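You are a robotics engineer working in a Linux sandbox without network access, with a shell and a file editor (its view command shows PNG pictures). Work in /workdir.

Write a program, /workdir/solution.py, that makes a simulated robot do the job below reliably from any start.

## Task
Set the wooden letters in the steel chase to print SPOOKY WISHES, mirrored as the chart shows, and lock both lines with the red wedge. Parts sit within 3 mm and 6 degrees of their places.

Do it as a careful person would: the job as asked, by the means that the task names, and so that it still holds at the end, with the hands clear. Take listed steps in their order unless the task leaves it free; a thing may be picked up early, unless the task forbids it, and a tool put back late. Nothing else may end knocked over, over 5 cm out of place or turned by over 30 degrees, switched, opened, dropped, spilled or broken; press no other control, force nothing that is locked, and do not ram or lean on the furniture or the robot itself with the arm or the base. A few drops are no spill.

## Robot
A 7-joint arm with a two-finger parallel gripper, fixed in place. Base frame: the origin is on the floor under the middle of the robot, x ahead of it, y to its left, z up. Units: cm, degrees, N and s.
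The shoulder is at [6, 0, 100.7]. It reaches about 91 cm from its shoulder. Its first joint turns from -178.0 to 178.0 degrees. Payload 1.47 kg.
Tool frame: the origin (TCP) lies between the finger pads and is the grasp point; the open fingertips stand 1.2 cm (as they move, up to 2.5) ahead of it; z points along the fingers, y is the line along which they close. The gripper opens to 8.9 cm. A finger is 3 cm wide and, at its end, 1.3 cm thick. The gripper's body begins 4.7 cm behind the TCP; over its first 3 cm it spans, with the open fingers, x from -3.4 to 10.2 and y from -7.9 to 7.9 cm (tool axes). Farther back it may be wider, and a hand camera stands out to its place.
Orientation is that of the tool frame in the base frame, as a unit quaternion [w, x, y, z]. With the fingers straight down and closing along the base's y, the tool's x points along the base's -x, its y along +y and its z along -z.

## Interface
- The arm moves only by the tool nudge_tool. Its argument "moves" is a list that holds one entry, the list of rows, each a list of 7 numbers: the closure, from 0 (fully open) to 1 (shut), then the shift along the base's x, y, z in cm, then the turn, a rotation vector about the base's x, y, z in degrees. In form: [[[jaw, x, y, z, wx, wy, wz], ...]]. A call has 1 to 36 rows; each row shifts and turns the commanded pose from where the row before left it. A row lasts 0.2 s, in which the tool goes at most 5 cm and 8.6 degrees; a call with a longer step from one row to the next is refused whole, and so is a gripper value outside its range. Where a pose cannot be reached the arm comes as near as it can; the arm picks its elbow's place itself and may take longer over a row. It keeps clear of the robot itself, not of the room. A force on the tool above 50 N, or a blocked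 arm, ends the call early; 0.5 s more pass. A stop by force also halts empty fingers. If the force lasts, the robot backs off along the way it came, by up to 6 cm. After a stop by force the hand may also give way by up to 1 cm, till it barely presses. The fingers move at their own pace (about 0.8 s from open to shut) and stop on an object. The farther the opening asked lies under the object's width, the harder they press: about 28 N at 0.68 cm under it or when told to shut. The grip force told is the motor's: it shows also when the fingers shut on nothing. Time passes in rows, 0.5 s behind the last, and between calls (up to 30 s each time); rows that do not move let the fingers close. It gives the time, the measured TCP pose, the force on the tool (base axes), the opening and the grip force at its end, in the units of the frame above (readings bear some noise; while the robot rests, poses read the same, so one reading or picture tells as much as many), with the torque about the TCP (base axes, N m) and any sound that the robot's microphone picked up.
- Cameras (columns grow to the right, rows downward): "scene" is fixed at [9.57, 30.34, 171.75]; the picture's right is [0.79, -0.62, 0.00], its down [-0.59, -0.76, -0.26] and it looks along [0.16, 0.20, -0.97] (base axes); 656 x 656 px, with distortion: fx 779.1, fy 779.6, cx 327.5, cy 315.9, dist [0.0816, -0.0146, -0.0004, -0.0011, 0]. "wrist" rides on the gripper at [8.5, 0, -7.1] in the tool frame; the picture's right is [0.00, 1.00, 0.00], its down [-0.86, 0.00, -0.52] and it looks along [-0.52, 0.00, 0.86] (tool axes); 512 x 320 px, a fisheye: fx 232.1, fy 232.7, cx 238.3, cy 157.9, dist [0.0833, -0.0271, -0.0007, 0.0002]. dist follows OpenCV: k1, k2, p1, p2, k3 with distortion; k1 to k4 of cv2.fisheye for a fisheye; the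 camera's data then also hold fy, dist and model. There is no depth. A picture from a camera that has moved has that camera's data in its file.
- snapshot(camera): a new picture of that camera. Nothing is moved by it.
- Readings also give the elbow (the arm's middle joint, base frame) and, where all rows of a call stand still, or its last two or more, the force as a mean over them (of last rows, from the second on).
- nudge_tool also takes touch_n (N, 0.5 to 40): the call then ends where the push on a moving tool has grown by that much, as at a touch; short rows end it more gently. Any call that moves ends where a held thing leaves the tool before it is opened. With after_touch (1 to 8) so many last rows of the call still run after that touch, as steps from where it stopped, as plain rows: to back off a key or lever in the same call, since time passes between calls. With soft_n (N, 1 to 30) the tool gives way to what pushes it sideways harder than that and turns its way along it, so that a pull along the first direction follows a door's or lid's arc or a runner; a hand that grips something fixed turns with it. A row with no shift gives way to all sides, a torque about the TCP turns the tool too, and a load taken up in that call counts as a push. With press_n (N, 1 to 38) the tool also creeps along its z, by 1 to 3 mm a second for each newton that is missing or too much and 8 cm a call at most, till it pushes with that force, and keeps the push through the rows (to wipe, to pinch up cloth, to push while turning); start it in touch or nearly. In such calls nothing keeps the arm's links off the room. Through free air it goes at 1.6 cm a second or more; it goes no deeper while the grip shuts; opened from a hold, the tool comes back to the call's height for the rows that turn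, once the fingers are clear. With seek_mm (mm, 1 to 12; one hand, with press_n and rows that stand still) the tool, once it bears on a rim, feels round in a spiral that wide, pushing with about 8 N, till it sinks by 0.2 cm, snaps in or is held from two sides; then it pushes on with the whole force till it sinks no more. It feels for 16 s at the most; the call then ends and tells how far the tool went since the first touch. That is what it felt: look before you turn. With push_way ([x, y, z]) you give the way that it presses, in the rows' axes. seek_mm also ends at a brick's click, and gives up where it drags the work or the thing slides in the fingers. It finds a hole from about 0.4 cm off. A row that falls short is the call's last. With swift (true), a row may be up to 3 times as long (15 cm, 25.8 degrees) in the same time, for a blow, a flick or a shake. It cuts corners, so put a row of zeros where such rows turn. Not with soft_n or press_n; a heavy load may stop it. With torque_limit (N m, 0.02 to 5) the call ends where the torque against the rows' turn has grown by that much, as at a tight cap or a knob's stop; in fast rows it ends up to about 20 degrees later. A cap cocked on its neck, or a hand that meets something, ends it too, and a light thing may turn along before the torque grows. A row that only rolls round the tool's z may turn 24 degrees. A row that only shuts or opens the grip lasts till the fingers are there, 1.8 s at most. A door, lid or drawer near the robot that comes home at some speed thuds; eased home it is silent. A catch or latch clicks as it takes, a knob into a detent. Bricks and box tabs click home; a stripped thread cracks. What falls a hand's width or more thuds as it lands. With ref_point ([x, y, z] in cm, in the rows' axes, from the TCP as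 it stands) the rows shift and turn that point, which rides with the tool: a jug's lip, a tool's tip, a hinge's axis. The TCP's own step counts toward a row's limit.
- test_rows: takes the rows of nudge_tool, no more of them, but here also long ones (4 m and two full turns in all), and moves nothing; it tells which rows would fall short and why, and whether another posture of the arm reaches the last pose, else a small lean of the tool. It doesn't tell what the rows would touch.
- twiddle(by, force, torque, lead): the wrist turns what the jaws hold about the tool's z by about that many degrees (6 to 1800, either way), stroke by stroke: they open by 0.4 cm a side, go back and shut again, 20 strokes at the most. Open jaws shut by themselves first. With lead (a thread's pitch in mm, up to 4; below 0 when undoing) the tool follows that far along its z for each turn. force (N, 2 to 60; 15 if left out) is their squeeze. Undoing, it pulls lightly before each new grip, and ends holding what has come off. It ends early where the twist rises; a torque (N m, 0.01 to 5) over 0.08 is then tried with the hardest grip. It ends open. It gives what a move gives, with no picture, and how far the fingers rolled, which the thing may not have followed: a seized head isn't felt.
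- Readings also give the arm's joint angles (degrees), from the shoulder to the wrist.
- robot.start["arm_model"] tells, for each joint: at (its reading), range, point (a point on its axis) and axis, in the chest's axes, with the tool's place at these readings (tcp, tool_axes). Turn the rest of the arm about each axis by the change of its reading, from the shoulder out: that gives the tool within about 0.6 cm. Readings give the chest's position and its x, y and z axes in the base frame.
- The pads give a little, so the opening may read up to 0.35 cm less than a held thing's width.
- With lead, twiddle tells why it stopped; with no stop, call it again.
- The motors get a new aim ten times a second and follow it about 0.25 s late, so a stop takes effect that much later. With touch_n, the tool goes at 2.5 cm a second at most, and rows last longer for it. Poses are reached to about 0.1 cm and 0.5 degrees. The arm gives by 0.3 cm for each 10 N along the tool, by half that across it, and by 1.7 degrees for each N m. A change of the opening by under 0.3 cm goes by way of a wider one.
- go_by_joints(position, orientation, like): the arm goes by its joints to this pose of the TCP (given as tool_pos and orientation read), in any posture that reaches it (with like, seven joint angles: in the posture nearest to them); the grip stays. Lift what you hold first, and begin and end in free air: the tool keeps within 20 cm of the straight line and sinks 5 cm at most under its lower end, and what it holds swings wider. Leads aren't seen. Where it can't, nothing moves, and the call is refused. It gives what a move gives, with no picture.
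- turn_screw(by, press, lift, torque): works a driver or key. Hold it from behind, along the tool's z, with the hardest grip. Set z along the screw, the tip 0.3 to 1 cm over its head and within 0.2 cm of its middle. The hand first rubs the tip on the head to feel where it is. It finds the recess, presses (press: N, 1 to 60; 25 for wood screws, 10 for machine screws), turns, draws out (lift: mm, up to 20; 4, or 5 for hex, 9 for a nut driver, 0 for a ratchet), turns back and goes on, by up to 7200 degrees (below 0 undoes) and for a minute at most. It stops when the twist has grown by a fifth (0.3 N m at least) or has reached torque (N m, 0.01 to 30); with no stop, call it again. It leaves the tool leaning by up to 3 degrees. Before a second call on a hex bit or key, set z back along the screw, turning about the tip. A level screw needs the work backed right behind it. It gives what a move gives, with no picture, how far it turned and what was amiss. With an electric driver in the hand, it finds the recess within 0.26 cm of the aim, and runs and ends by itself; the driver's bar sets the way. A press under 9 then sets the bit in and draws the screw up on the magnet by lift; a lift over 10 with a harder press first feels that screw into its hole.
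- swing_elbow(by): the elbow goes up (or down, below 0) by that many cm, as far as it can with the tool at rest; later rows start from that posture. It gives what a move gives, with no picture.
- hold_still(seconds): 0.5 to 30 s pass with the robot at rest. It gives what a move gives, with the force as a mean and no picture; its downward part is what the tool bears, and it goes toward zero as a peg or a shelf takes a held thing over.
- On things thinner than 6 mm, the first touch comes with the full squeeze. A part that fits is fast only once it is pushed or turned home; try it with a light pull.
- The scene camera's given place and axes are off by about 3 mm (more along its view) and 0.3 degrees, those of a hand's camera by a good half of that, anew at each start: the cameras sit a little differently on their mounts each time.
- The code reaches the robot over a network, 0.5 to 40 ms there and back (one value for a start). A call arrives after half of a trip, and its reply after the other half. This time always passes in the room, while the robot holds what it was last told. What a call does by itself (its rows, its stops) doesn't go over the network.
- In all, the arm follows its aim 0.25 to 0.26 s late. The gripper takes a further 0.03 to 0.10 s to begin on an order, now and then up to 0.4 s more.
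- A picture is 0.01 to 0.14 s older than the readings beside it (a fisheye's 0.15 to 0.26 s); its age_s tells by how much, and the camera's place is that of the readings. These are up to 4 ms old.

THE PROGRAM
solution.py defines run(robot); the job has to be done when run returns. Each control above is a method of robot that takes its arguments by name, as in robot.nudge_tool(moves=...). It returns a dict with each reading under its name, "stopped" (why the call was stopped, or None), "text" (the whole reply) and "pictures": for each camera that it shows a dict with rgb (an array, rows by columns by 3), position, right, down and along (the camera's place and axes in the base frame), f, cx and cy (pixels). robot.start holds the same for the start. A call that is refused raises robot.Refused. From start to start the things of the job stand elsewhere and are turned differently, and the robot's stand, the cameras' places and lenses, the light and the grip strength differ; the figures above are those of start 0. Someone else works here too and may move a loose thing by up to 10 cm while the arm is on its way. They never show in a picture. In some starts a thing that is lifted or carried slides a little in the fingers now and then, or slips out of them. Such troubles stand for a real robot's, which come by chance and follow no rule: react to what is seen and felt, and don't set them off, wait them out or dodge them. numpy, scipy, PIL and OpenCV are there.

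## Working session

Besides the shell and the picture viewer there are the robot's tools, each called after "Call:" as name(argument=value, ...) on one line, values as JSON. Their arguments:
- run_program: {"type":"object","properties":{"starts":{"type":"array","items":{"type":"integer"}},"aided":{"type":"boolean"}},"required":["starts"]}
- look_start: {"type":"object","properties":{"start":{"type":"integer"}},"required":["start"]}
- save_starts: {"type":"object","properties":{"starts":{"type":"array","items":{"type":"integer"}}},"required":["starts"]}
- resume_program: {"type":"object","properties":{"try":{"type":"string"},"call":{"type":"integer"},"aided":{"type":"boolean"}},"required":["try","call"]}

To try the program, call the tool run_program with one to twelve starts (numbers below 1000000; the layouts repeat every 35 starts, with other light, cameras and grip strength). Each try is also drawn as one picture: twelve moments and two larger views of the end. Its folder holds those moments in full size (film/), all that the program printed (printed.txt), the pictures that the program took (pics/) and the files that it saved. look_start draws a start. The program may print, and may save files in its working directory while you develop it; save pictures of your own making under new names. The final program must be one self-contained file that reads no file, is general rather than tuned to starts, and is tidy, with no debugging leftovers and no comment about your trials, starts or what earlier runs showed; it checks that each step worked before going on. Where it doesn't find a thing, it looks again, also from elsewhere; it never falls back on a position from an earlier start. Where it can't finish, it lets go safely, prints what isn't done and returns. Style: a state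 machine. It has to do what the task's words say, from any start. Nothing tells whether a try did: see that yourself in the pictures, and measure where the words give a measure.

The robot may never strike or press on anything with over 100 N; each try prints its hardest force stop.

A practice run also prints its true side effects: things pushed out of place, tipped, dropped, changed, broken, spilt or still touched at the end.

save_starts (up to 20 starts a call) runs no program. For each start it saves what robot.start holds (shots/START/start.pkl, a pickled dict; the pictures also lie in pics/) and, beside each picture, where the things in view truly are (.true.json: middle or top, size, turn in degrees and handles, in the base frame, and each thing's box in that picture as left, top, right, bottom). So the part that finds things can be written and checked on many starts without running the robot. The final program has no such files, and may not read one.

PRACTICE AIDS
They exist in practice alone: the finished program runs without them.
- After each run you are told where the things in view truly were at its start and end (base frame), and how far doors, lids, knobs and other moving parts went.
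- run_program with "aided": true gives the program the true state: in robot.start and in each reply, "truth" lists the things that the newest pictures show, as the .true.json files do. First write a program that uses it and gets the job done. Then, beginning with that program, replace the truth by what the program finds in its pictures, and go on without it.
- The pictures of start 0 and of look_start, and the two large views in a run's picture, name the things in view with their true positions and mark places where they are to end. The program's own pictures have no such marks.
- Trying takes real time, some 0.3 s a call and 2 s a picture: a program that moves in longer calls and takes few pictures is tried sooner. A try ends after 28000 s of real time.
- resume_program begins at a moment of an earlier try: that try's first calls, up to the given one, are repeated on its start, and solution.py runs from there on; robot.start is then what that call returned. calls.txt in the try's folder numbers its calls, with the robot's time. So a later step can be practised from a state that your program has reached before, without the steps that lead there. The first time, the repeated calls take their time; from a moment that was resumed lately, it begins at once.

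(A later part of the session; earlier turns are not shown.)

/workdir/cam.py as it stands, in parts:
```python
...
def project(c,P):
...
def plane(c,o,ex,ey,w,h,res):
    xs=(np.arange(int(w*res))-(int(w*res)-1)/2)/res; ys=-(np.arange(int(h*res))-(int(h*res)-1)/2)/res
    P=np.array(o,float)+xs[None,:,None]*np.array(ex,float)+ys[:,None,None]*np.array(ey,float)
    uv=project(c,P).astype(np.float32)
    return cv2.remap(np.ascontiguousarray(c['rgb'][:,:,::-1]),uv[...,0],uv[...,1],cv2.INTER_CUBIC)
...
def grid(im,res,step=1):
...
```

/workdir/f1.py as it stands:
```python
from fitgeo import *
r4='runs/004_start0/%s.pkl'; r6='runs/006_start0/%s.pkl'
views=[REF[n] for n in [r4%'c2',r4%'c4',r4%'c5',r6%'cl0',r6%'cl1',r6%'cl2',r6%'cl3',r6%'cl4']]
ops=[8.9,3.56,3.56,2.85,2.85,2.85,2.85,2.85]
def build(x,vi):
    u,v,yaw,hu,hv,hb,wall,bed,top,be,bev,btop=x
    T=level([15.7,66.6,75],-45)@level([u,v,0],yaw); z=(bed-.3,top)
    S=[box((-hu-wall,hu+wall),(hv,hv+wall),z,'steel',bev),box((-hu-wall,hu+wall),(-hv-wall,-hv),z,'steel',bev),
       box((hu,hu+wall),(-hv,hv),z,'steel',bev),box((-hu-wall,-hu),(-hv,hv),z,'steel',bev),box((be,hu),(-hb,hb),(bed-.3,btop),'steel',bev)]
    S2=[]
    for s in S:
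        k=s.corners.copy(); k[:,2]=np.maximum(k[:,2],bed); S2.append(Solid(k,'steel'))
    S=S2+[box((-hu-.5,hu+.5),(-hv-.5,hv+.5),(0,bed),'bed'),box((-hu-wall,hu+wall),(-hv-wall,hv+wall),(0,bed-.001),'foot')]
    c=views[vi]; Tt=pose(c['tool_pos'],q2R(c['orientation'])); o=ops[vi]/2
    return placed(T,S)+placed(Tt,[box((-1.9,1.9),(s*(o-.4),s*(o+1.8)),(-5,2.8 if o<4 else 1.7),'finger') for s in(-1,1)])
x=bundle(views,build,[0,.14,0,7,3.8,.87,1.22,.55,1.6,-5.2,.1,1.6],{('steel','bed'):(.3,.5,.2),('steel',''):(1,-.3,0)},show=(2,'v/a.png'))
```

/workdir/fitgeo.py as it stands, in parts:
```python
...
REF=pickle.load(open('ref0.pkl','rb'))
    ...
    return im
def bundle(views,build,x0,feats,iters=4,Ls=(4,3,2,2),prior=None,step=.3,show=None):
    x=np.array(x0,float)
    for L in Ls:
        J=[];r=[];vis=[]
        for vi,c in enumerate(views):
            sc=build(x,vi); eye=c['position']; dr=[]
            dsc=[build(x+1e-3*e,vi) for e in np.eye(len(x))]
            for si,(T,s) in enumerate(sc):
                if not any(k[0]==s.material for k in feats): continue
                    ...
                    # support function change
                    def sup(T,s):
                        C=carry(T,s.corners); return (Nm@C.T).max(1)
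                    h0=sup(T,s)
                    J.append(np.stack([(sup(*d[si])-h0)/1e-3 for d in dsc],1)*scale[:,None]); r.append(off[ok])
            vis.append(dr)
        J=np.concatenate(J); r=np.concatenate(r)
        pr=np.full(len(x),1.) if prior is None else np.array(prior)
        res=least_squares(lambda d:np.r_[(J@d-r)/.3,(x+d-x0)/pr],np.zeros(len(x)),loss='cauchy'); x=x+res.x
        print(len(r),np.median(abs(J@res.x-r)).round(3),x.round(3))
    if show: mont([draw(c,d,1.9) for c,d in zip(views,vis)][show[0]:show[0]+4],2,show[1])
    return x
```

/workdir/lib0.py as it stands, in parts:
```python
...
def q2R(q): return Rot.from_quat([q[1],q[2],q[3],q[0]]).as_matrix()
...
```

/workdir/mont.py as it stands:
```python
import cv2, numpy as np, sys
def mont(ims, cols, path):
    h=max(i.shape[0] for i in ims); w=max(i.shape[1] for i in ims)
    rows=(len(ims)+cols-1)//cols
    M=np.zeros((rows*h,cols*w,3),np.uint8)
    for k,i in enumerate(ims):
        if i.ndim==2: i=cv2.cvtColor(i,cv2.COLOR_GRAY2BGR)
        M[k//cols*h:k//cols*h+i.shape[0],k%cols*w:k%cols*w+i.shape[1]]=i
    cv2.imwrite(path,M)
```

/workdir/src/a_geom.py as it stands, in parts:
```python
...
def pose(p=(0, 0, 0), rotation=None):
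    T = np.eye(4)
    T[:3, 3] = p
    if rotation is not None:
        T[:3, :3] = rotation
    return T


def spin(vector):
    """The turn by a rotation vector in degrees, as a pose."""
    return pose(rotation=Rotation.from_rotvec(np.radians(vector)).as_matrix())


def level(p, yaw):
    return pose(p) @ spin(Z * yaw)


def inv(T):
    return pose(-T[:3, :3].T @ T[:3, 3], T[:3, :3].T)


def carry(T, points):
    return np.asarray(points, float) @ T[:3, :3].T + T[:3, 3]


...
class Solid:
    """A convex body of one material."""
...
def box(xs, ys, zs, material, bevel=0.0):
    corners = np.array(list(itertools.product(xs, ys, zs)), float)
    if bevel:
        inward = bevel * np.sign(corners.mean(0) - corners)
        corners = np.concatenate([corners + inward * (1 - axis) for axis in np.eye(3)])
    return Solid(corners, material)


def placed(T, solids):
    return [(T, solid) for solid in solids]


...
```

View /workdir/v/a.png

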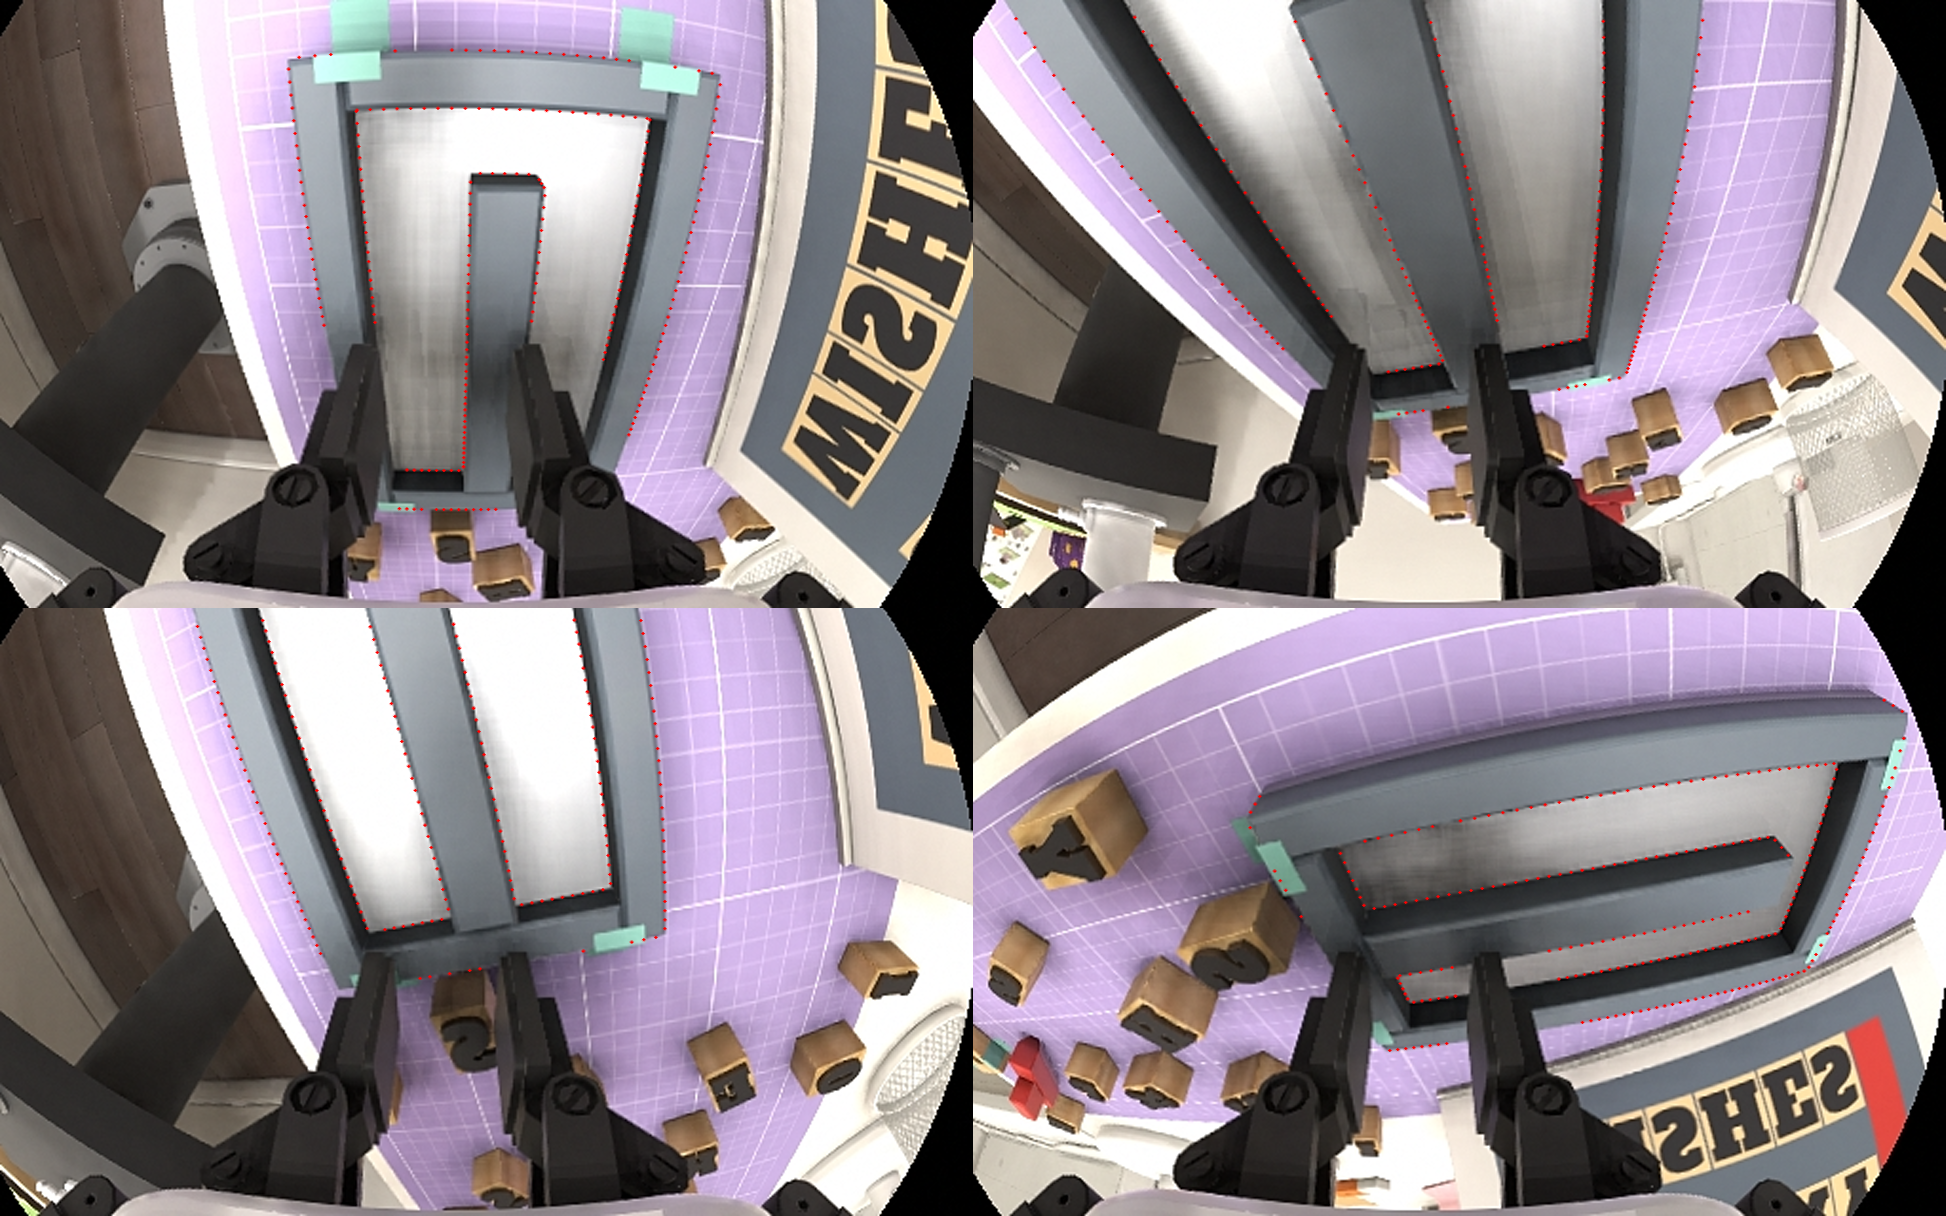

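```bash
cd /workdir && python3 - <<'E'
s=open('fitgeo.py').read()
s=s.replace("""                    def sup(T,s):
                        C=carry(T,s.corners); return (Nm@C.T).max(1)
                    h0=sup(T,s)
                    J.append(np.stack([(sup(*d[si])-h0)/1e-3 for d in dsc],1)*scale[:,None]); r.append(off[ok])""",
"""                    Nl=Nm@T[:3,:3]; Pl=carry(inv(T),Pm)
                    sup=lambda s:(Nl@s.corners.T).max(1)
                    h0=sup(s)
                    J.append(np.stack([(sup(d[si][1])-h0+((carry(d[si][0],Pl)-Pm)*Nm).sum(1))/1e-3 for d in dsc],1)*scale[:,None]); r.append(off[ok])""")
s=s.replace("print(len(r),","if L==Ls[-1]: print(len(r),").replace("Ls=(4,3,2,2)","Ls=(5,3,2.5,2)")
open('fitgeo.py','w').write(s)
E
python3 f1.py
cat > f2.py <<'E'
from fitgeo import *
import json
T=json.load(open('shots/0/pics/000_scene.true.json'))['things']
views=[c for n,c in REF.items() if '006' in n]
def fing(c):
    Tt=pose(c['tool_pos'],q2R(c['orientation'])); o=4.45
    return placed(Tt,[box((-1.9,1.9),(s*(o-3.4),s*(o+2.8)),(-5,2.8),'finger') for s in(-1,1)])
out=[]
for i,t in enumerate(T[:12]):
    vs=[c for c in views if np.linalg.norm(c['position']-t['centre'])<15 and 20<project(c,np.array(t['centre']))[1]<250 and 30<project(c,np.array(t['centre']))[0]<470]
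    def build(x,vi):
        w,l,h=x[3:6]
        return placed(level([x[0],x[1],75],x[2]),[box((-w/2,w/2),(-l/2,l/2),(0,h),'wood',.05),box((-w/2+.08,w/2-.08),(-1.2,1.2),(h,2.3),'ink')])+fing(vs[vi])
    print(t['name'],t['centre'],t['yaw'],t['size'],len(vs),end=' ')
    out.append(bundle(vs,build,[*t['centre'][:2],t['yaw'],t['size'][0],2.8,2.05],{('wood',''):(-1,0,1)},step=.2,show=(0,'v/a.png') if i==1 else None))
pickle.dump(out,open('blk0.pkl','wb'))
r6='runs/006_start0/%s.pkl'; r4='runs/004_start0/%s.pkl'
vs=[REF[r6%n] for n in('wl0','wl1','wl3','wl2','wl4','g1_p0','g6_w0','g3_o1','g3_o0')]+[REF[r4%n] for n in('b2','w2','w3')]
def build(x,vi):
    t,l,h,tb,hc,ht,hl,top,lb=x[3:]
    body=Solid([[a*t/2,b*l/2,z] for a in(-1,1) for b in(-1,1) for z in(hc,h)]+[[a*tb/2,b*lb/2,0] for a in(-1,1) for b in(-1,1)],'red')
    return placed(level([x[0],x[1],75],x[2]),[body,box((-ht/2,ht/2),(-hl/2,hl/2),(h-.5,top),'red',.1)])+fing(vs[vi])[:0]
print('wedge t,l,h,tb,hc,ht,hl,top,lb')
bundle(vs,build,[44.2,48.1,93,1.6,7.4,2.,.7,.7,1.1,3.4,4,7.4],{('red',''):(-1,1,0)},step=.2,show=(0,'v/b.png'),Ls=(8,6,4,3,2))
E
python3 f2.py
```

```text
1817 0.158 [ 1.700e-02  1.530e-01 -3.000e-03  6.991e+00  3.806e+00  8.920e-01
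  1.288e+00  4.940e-01  1.648e+00 -5.173e+00  9.500e-02  1.647e+00]
letter s block [32.0, 42.9, 76.2] 135.0 [1.8, 2.8, 2.3] 5 222 0.213 [ 32.084  42.906 135.446   1.764   2.8     2.137]
letter p block [39.2, 52.6, 76.2] 106.0 [2.0, 2.8, 2.3] 5 239 0.227 [ 39.246  52.668 105.904   1.918   2.797   2.118]
letter o block [37.9, 64.2, 76.2] -40.0 [2.1, 2.8, 2.3] 5 273 0.163 [ 37.928  64.189 -40.461   2.092   2.777   2.14 ]
letter o block [37.2, 40.9, 76.2] -156.0 [2.1, 2.8, 2.3] 6 294 0.238 [  37.287   40.914 -156.139    2.088    2.776    2.134]
letter k block [36.4, 56.6, 76.2] 55.0 [2.3, 2.8, 2.3] 7 315 0.331 [36.439 56.599 55.173  2.23   2.766  2.182]
letter y block [21.0, 52.9, 76.2] 39.0 [2.0, 2.8, 2.3] 7 316 0.267 [21.037 52.893 39.301  2.008  2.799  2.114]
letter w block [53.0, 49.0, 76.2] 176.0 [3.1, 2.8, 2.3] 1 29 0.119 [ 53.043  48.979 175.287   3.257   2.791   1.476]
letter i block [35.3, 68.5, 76.2] 122.0 [1.3, 2.8, 2.3] 3 162 0.157 [ 35.368  68.503 122.493   1.305   2.781   2.144]
letter s block [22.5, 58.1, 76.2] 51.0 [1.8, 2.8, 2.3] 6 265 0.214 [22.522 58.165 50.684  1.784  2.781  2.157]
letter h block [28.0, 56.5, 76.2] 158.0 [2.4, 2.8, 2.3] 6 330 0.194 [ 28.079  56.49  157.687   2.344   2.783   2.158]
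letter e block [32.7, 61.2, 76.2] 66.0 [1.9, 2.8, 2.3] 4 207 0.234 [32.748 61.242 65.956  1.865  2.77   2.177]
letter s block [30.0, 49.5, 76.2] 74.0 [1.8, 2.8, 2.3] 5 242 0.229 [30.016 49.556 74.481  1.778  2.773  2.155]
wedge t,l,h,tb,hc,ht,hl,top,lb
1196 0.15 [44.257 48.183 92.935  1.524  7.405  2.214  0.616  0.78   1.139  3.548
  3.98   6.851]
```

View /workdir/v/b.png

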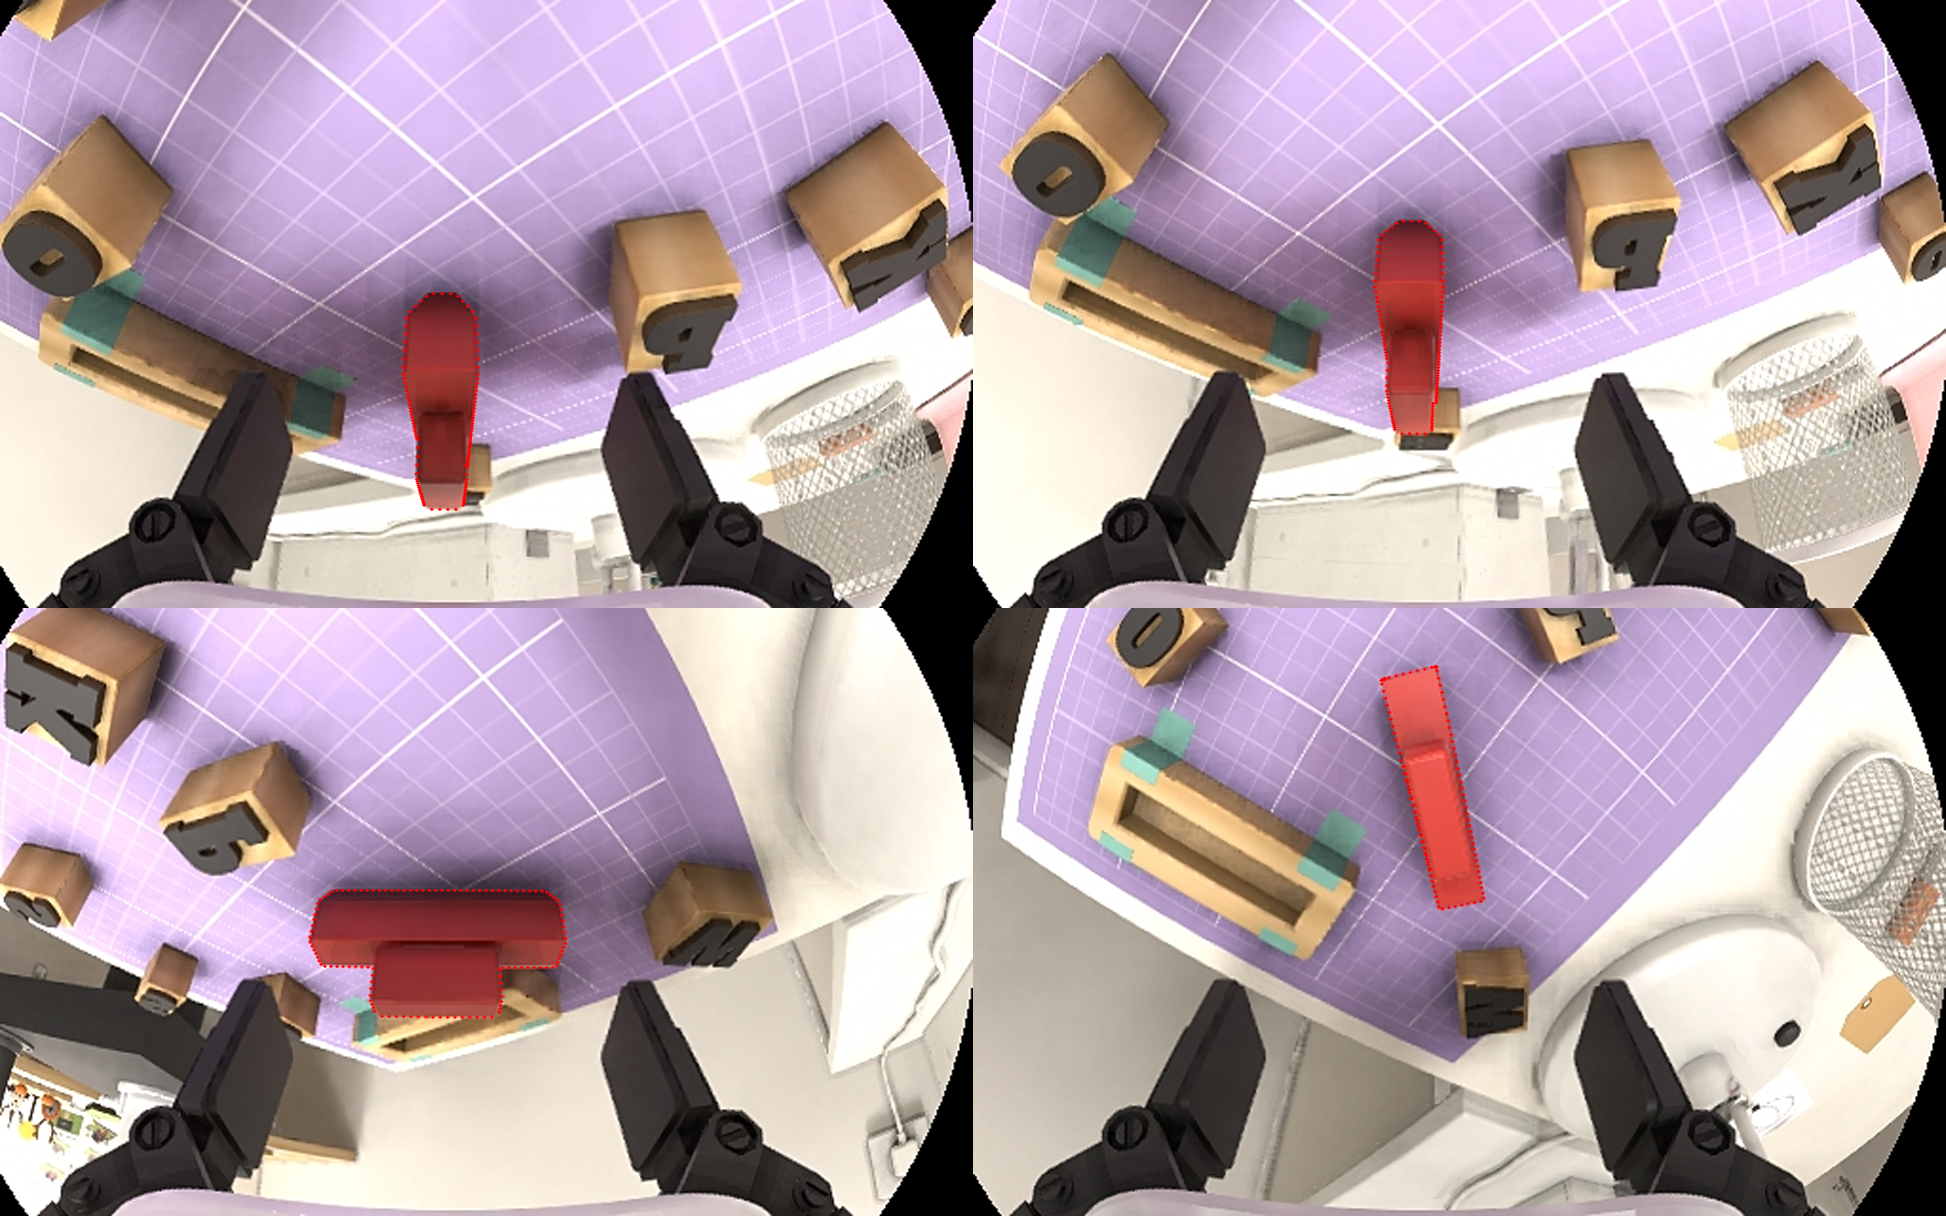

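```bash
cd /workdir && cat > f3.py <<'E'
from fitgeo import *
from cam import plane
import json
T=json.load(open('shots/0/pics/000_scene.true.json'))['things']
blk=pickle.load(open('blk0.pkl','rb')); blk[6][:3]=[53.04,49.0,175.6]
views={n:c for n,c in REF.items() if '006' in n}
res=100; S=3.4
G={}
for i,t in enumerate(T[:12]):
    ch=t['name'][7].upper(); Tb=level([blk[i][0],blk[i][1],75],blk[i][2])
    for n,c in views.items():
        e=carry(inv(Tb),c['position'])-[0,0,2.3]; ang=np.degrees(np.arctan2(np.hypot(*e[:2]),e[2])); uv=project(c,carry(Tb,[0,0,2.3]))
        if ang<42 and np.linalg.norm(e)<15 and 25<uv[1]<165 and 40<uv[0]<460: G.setdefault(ch,[]).append((c,Tb,ang,n))
out={}; ims=[]
def dense(k,step=.03):
    k=np.r_[k,k[:1]]; d=np.r_[0,np.cumsum(np.linalg.norm(np.diff(k,axis=0),axis=1))]; t=np.linspace(0,d[-1],int(d[-1]/step),endpoint=False)
    return np.c_[np.interp(t,d,k[:,0]),np.interp(t,d,k[:,1])]
for ch,L in G.items():
    L.sort(key=lambda a:a[2]); print(ch,[(round(a[2]),a[3][16:-4]) for a in L])
    w=[t['size'][0] for t in T if t['name'][7].upper()==ch and 'letter' in t['name']][0]
    acc=[]
    for c,Tb,ang,n in L:
        if ang>max(22,L[0][2]): continue
        im=plane(c,carry(Tb,[0,0,2.25]),Tb[:3,0],Tb[:3,1],S,S,res).astype(float)
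        r=im[...,2]; xs=(np.arange(r.shape[0])-(r.shape[0]-1)/2)/res; ins=(abs(xs)[None]<w/2-.04)&(abs(xs)[:,None]<1.36)
        lo,hi=np.percentile(r[ins],[25,88]); acc.append(np.where(ins,np.clip((hi-r)/(hi-lo),0,1),0))
    a=np.mean(acc,0); m=(a>.62).astype(np.uint8)
    m=cv2.morphologyEx(m,cv2.MORPH_OPEN,np.ones((7,7)))
    cs,_=cv2.findContours(m,cv2.RETR_CCOMP,cv2.CHAIN_APPROX_NONE)
    polys=[]
    for k in cs:
        if cv2.contourArea(k)<300: continue
        k=(k[:,0,:]-(len(a)-1)/2)/res*[1,-1]; polys.append(k)
    im=cv2.cvtColor((255-a*200).astype(np.uint8),cv2.COLOR_GRAY2BGR); im=cv2.resize(im,None,fx=1.8,fy=1.8)
    for i in range(-17,18):
        x=int((i*.1*res+(len(a)-1)/2+.5)*1.8)
        for j in range(-17,18):
            y=int((-j*.1*res+(len(a)-1)/2+.5)*1.8)
            if 0<=x<len(im) and 0<=y<len(im): cv2.circle(im,(x,y),2 if i%5==0 and j%5==0 else 0,(0,0,255),-1)
    ims.append(im); out[ch]=polys
mont(ims,3,'v/a.png')
pickle.dump((out,G),open('gly0.pkl','wb'))
E
python3 f3.py
```

```text
S [(11, 'g8_s1'), (11, 'g11_s1'), (11, 'g0_s1'), (12, 'g0_s0'), (13, 'g8_s0'), (14, 'g11_s0'), (19, 'cl4'), (36, 'g11_s1'), (37, 'g9_h1'), (38, 'g0_s1')]
P [(10, 'g1_p0'), (31, 'g4_k0')]
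O [(10, 'g2_o1'), (11, 'g2_o0'), (11, 'g3_o1'), (14, 'g3_o0'), (23, 'g7_i1'), (30, 'g7_i0'), (35, 'g10_e0'), (36, 'hold0')]
K [(10, 'g4_k0'), (37, 'g2_o1')]
Y [(13, 'g5_y0'), (34, 'g8_s1'), (36, 'g8_s0'), (38, 'g9_h0')]
W [(11, 'g6_w0')]
I [(9, 'g7_i1'), (11, 'g7_i0'), (28, 'g2_o1')]
H [(11, 'g9_h1'), (13, 'g9_h0'), (37, 'g10_e0'), (39, 'g11_s1')]
E [(14, 'g10_e0'), (33, 'g2_o0'), (35, 'g9_h0'), (38, 'g7_i1')]
```

View /workdir/v/a.png

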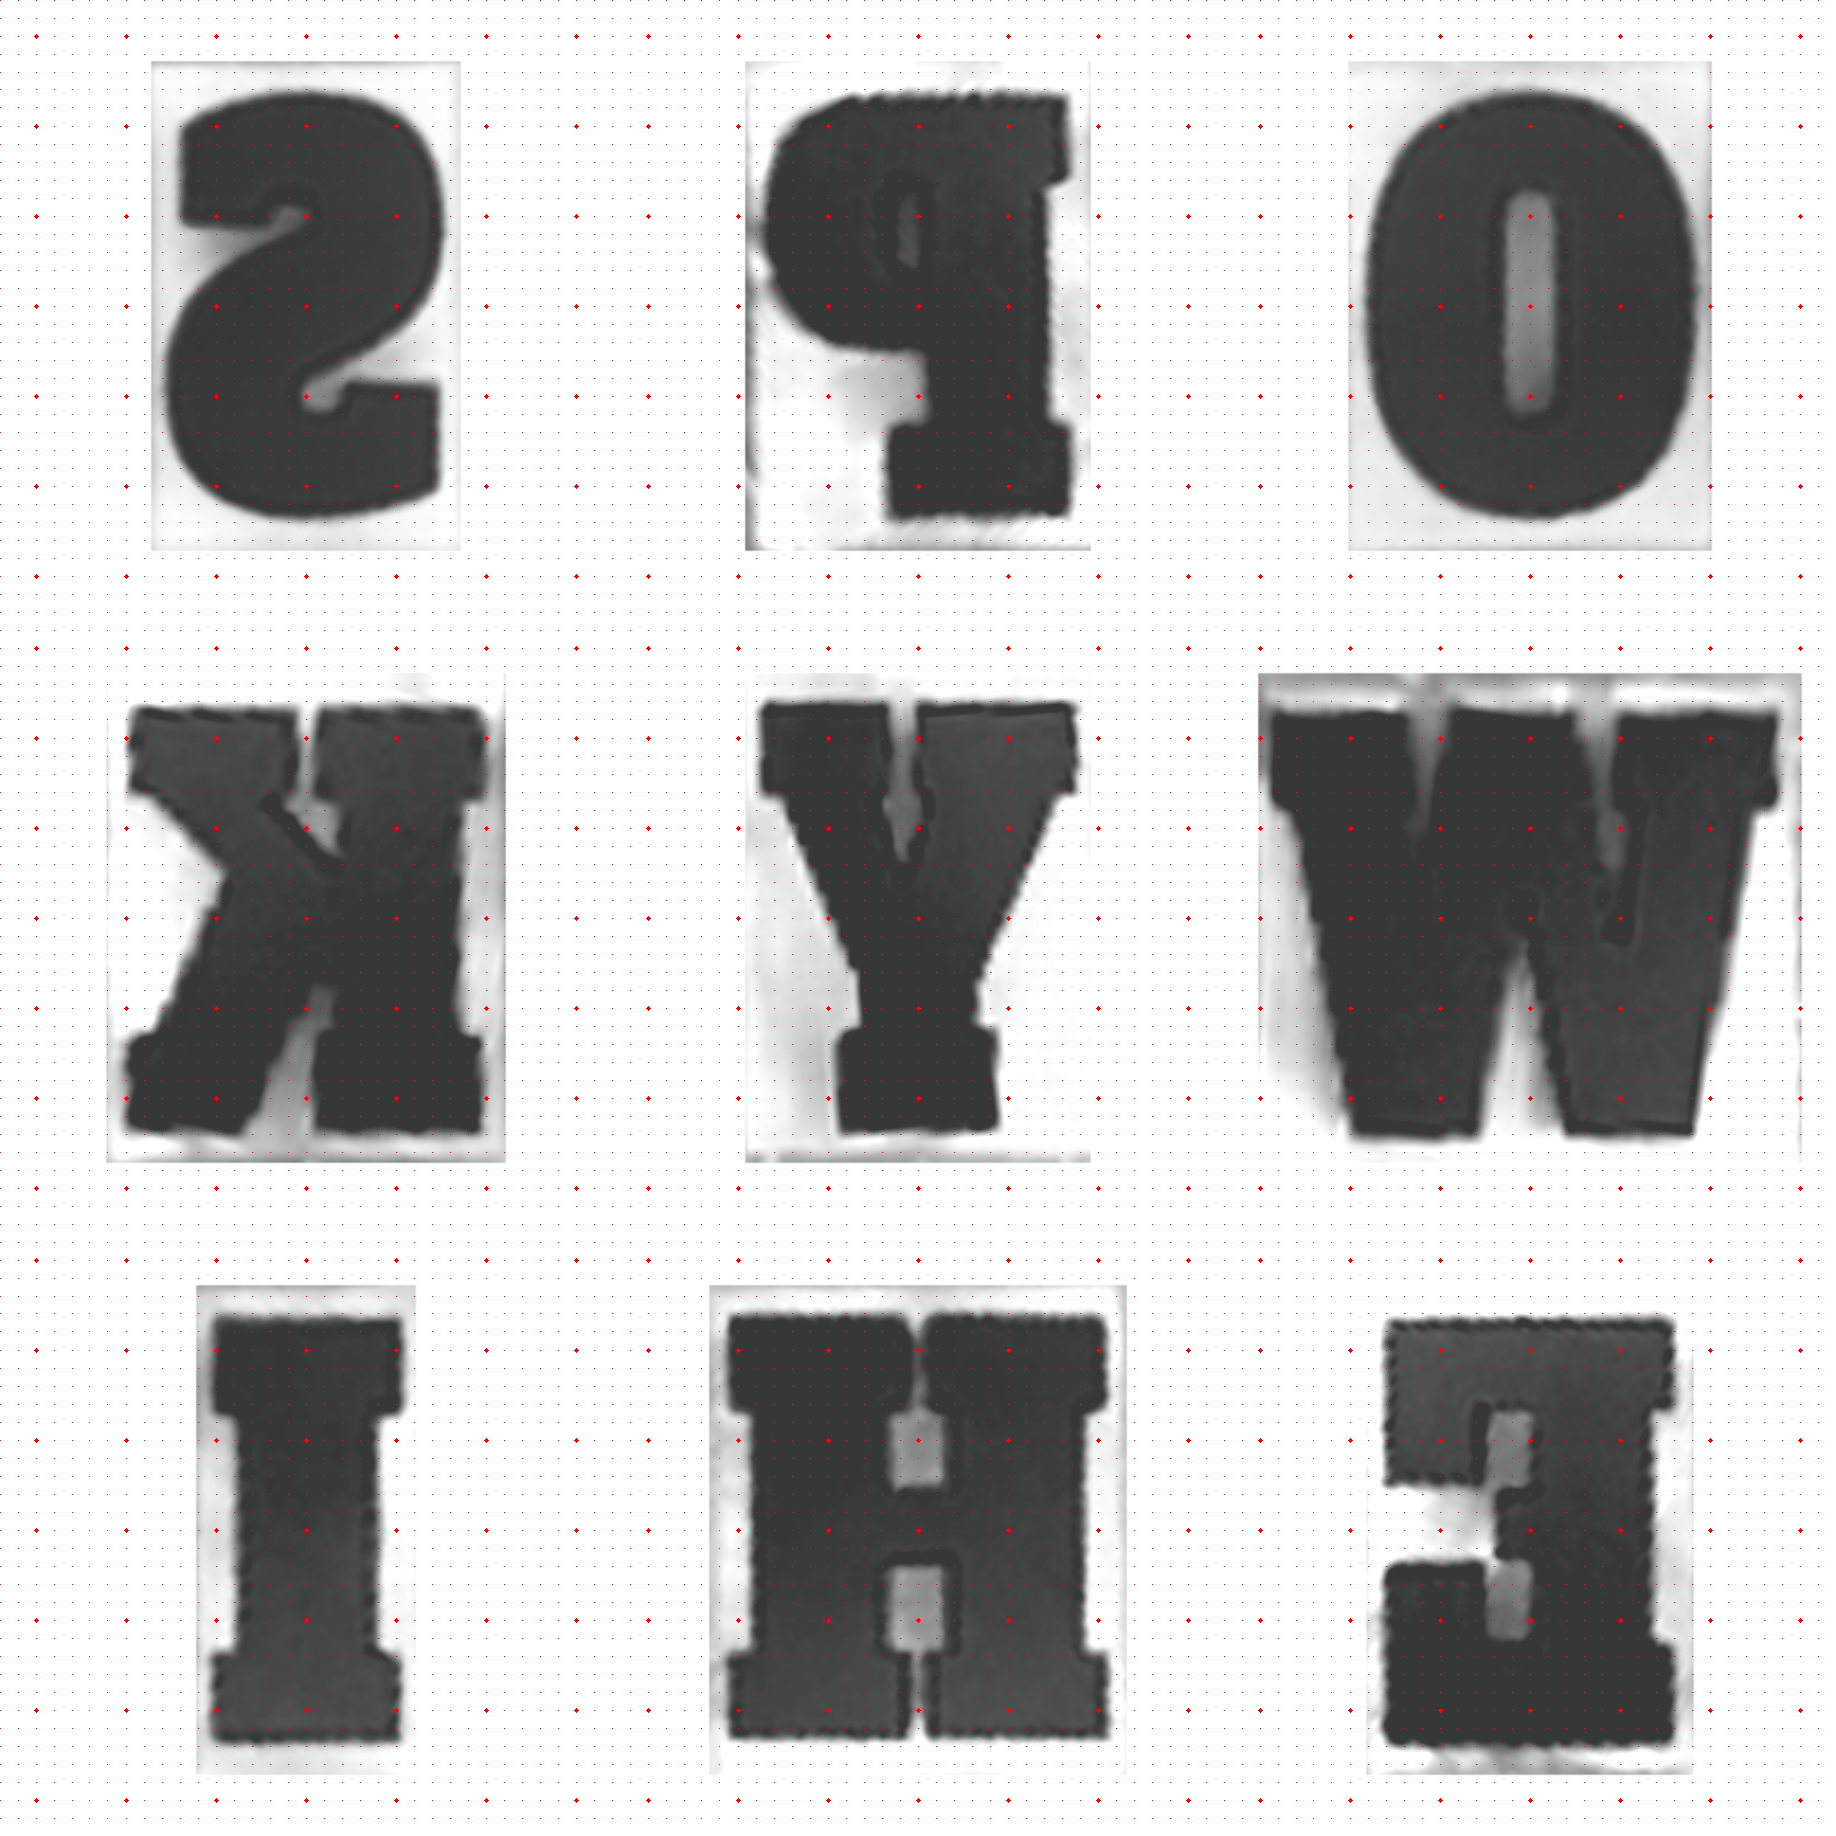

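```bash
cd /workdir && cat > f4.py <<'E'
from fitgeo import *
from cam import plane, grid
def toolcam(c):
    c=dict(c); R=spin([-.02,-.25,-.09])[:3,:3]
    c0=pickle.load(open('shots/0/start.pkl','rb'))['pictures']['wrist']
    a=np.radians(31.1)
    c['position']=np.array([8.5,0,-7.1])+[.01,.18,.1]; c['right']=R@Y; c['down']=R@[-np.cos(a),0,-np.sin(a)]; c['along']=R@[-np.sin(a),0,np.cos(a)]
    return c
if __name__=='__main__':
    A=[];P=[]
    for n,_ in REF.items():
        c=pickle.load(open(n,'rb')); R=q2R(c['orientation']); A.append(R.T@c['along']); P.append(R.T@(c['position']-c['tool_pos']))
    print(np.mean(A,0),np.degrees(np.arcsin(np.mean(A,0)[0])),np.median(P,0))
    ims=[]
    for n in ['runs/006_start0/wl0.pkl','runs/004_start0/c5.pkl','runs/006_start0/cl1.pkl']:
        c=toolcam(REF[n]); c['rgb']=(255*(c['rgb']/255.)**.5).astype(np.uint8)
        ims.append(grid(plane(c,[1.5,0,-1],Y,Z,18,9,60),60))
    mont(ims,1,'v/a.png')
E
python3 f4.py
```

```text
[-5.16936079e-01  2.88048735e-05  8.56022029e-01] -31.126953233204297 [ 8.52409005  0.02112247 -7.06484373]
```

View /workdir/v/a.png

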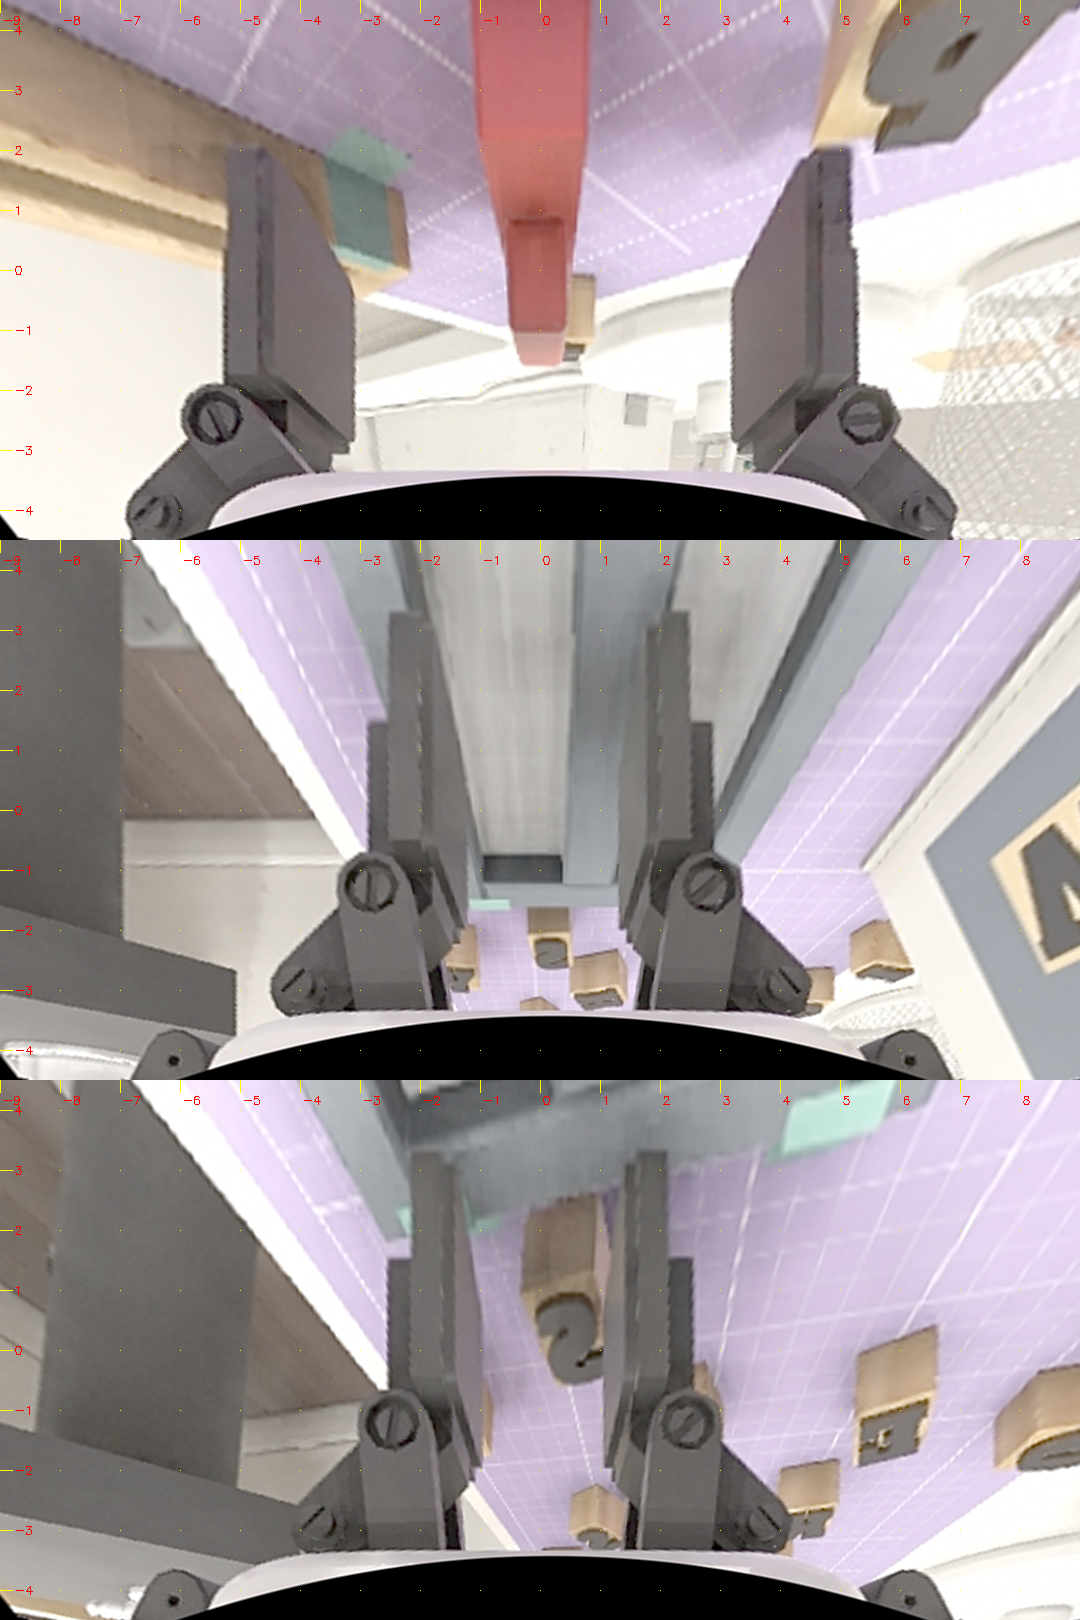

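```bash
cd /workdir && cat > f5.py <<'E'
from f4 import *
import glob
r6='runs/006_start0/%s.pkl'; r4='runs/004_start0/%s.pkl'
names=[(r6%n,8.9,0) for n in('wl2','g1_p0','g5_y0','g11_s1','g8_s0','g9_h0','g3_o1')]+[(r4%'c5',3.56,1),(r4%'c4',3.56,1)]+[(r6%n,2.85,2) for n in('cl0','cl1','cl2','cl4')]
vs=[toolcam(REF[n[0]]) for n in names]
def build(x,vi):
    xf,xb,t,t0,t1,t2,do,dy,bev=x; o=names[vi][1]/2+do; tip=(t0,t1,t2)[names[vi][2]]
    return placed(pose([0,dy,0]),[box((xb,xf),(s*o,s*(o+t)),(tip-3.7,tip),'finger',bev) for s in(-1,1)]+[box((-1.5,1.6),(s*(o+.3),s*(o+2.3)),(tip-5,tip-1.3),'link') for s in(-1,1)]+[box((-1.5,1.7),(s*(o-.3),s*(o+2.3)),(tip-5,tip-3.2),'link') for s in(-1,1)])
bundle(vs,build,[1.4,-1.4,.7,1.15,2.42,2.45,0,0,.08],{('finger',''):(.3,.5,.2)},step=.15,show=(6,'v/a.png'),prior=[1,1,1,1,1,.02,.1,1,.1])
E
python3 f5.py; cat > lay.py <<'E'
import json,numpy as np,glob,pickle
# bench frame origin from the fixed things seen in any start
for s in range(35):
    t=json.load(open(f'shots/{s}/pics/000_scene.true.json'))['things']+json.load(open(f'shots/{s}/pics/000_wrist.true.json'))['things']
    d={x['name']:x for x in t}
    if s in(5,12): print(d['pen pot'],d['desk lamp'],d['desk lamp switch'])
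    if s in(3,): print(d['type chart'])
    print(s,{k:(v.get('centre'),v.get('yaw')) for k,v in d.items() if k in('pen pot','type chart')})
E
python3 lay.py | head -12
```

```text
144 0.748 [ 1.461 -1.531  0.993  1.359  2.433  2.447 -0.101 -0.015  0.057]
0 {}
1 {}
2 {}
{'name': 'type chart', 'centre': [68.4, 51.6, 83.1], 'size': [26.0, 8.6, 16.3], 'yaw': -81.0, 'tilt': 0, 'foot_top_z': [75.0, 91.3], 'box': [244, 186, 363, 278]}
3 {'type chart': ([68.4, 51.6, 83.1], -81.0)}
4 {}
{'name': 'pen pot', 'centre': [44.9, 64.0, 79.9], 'size': [8.0, 8.0, 9.8], 'yaw': 135.0, 'tilt': 0, 'foot_top_z': [75.0, 84.8], 'box': [357, 113, 422, 182]} {'name': 'desk lamp', 'centre': [63.9, 63.2, 97.8], 'size': [17.0, 37.4, 45.6], 'yaw': 135.0, 'tilt': 0, 'foot_top_z': [75.0, 120.6], 'box': [289, 148, 367, 218]} {'name': 'desk lamp switch', 'centre': [55.5, 61.4, 77.2], 'handles': [[55.5, 61.4, 77.5]], 'moves': 'slides', 'axis': [0.0, 0.0, -1.0], 'now': -0.0, 'shut_open': [0.0, 0.2], 'box': [352, 181, 359, 189]}
5 {'pen pot': ([44.9, 64.0, 79.9], 135.0)}
6 {'type chart': ([34.4, 70.5, 83.1], -47.0), 'pen pot': ([59.0, 64.0, 79.9], 135.0)}
7 {}
8 {}
9 {'type chart': ([21.7, 67.6, 83.1], -58.0), 'pen pot': ([48.4, 53.4, 79.9], 135.0)}
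```

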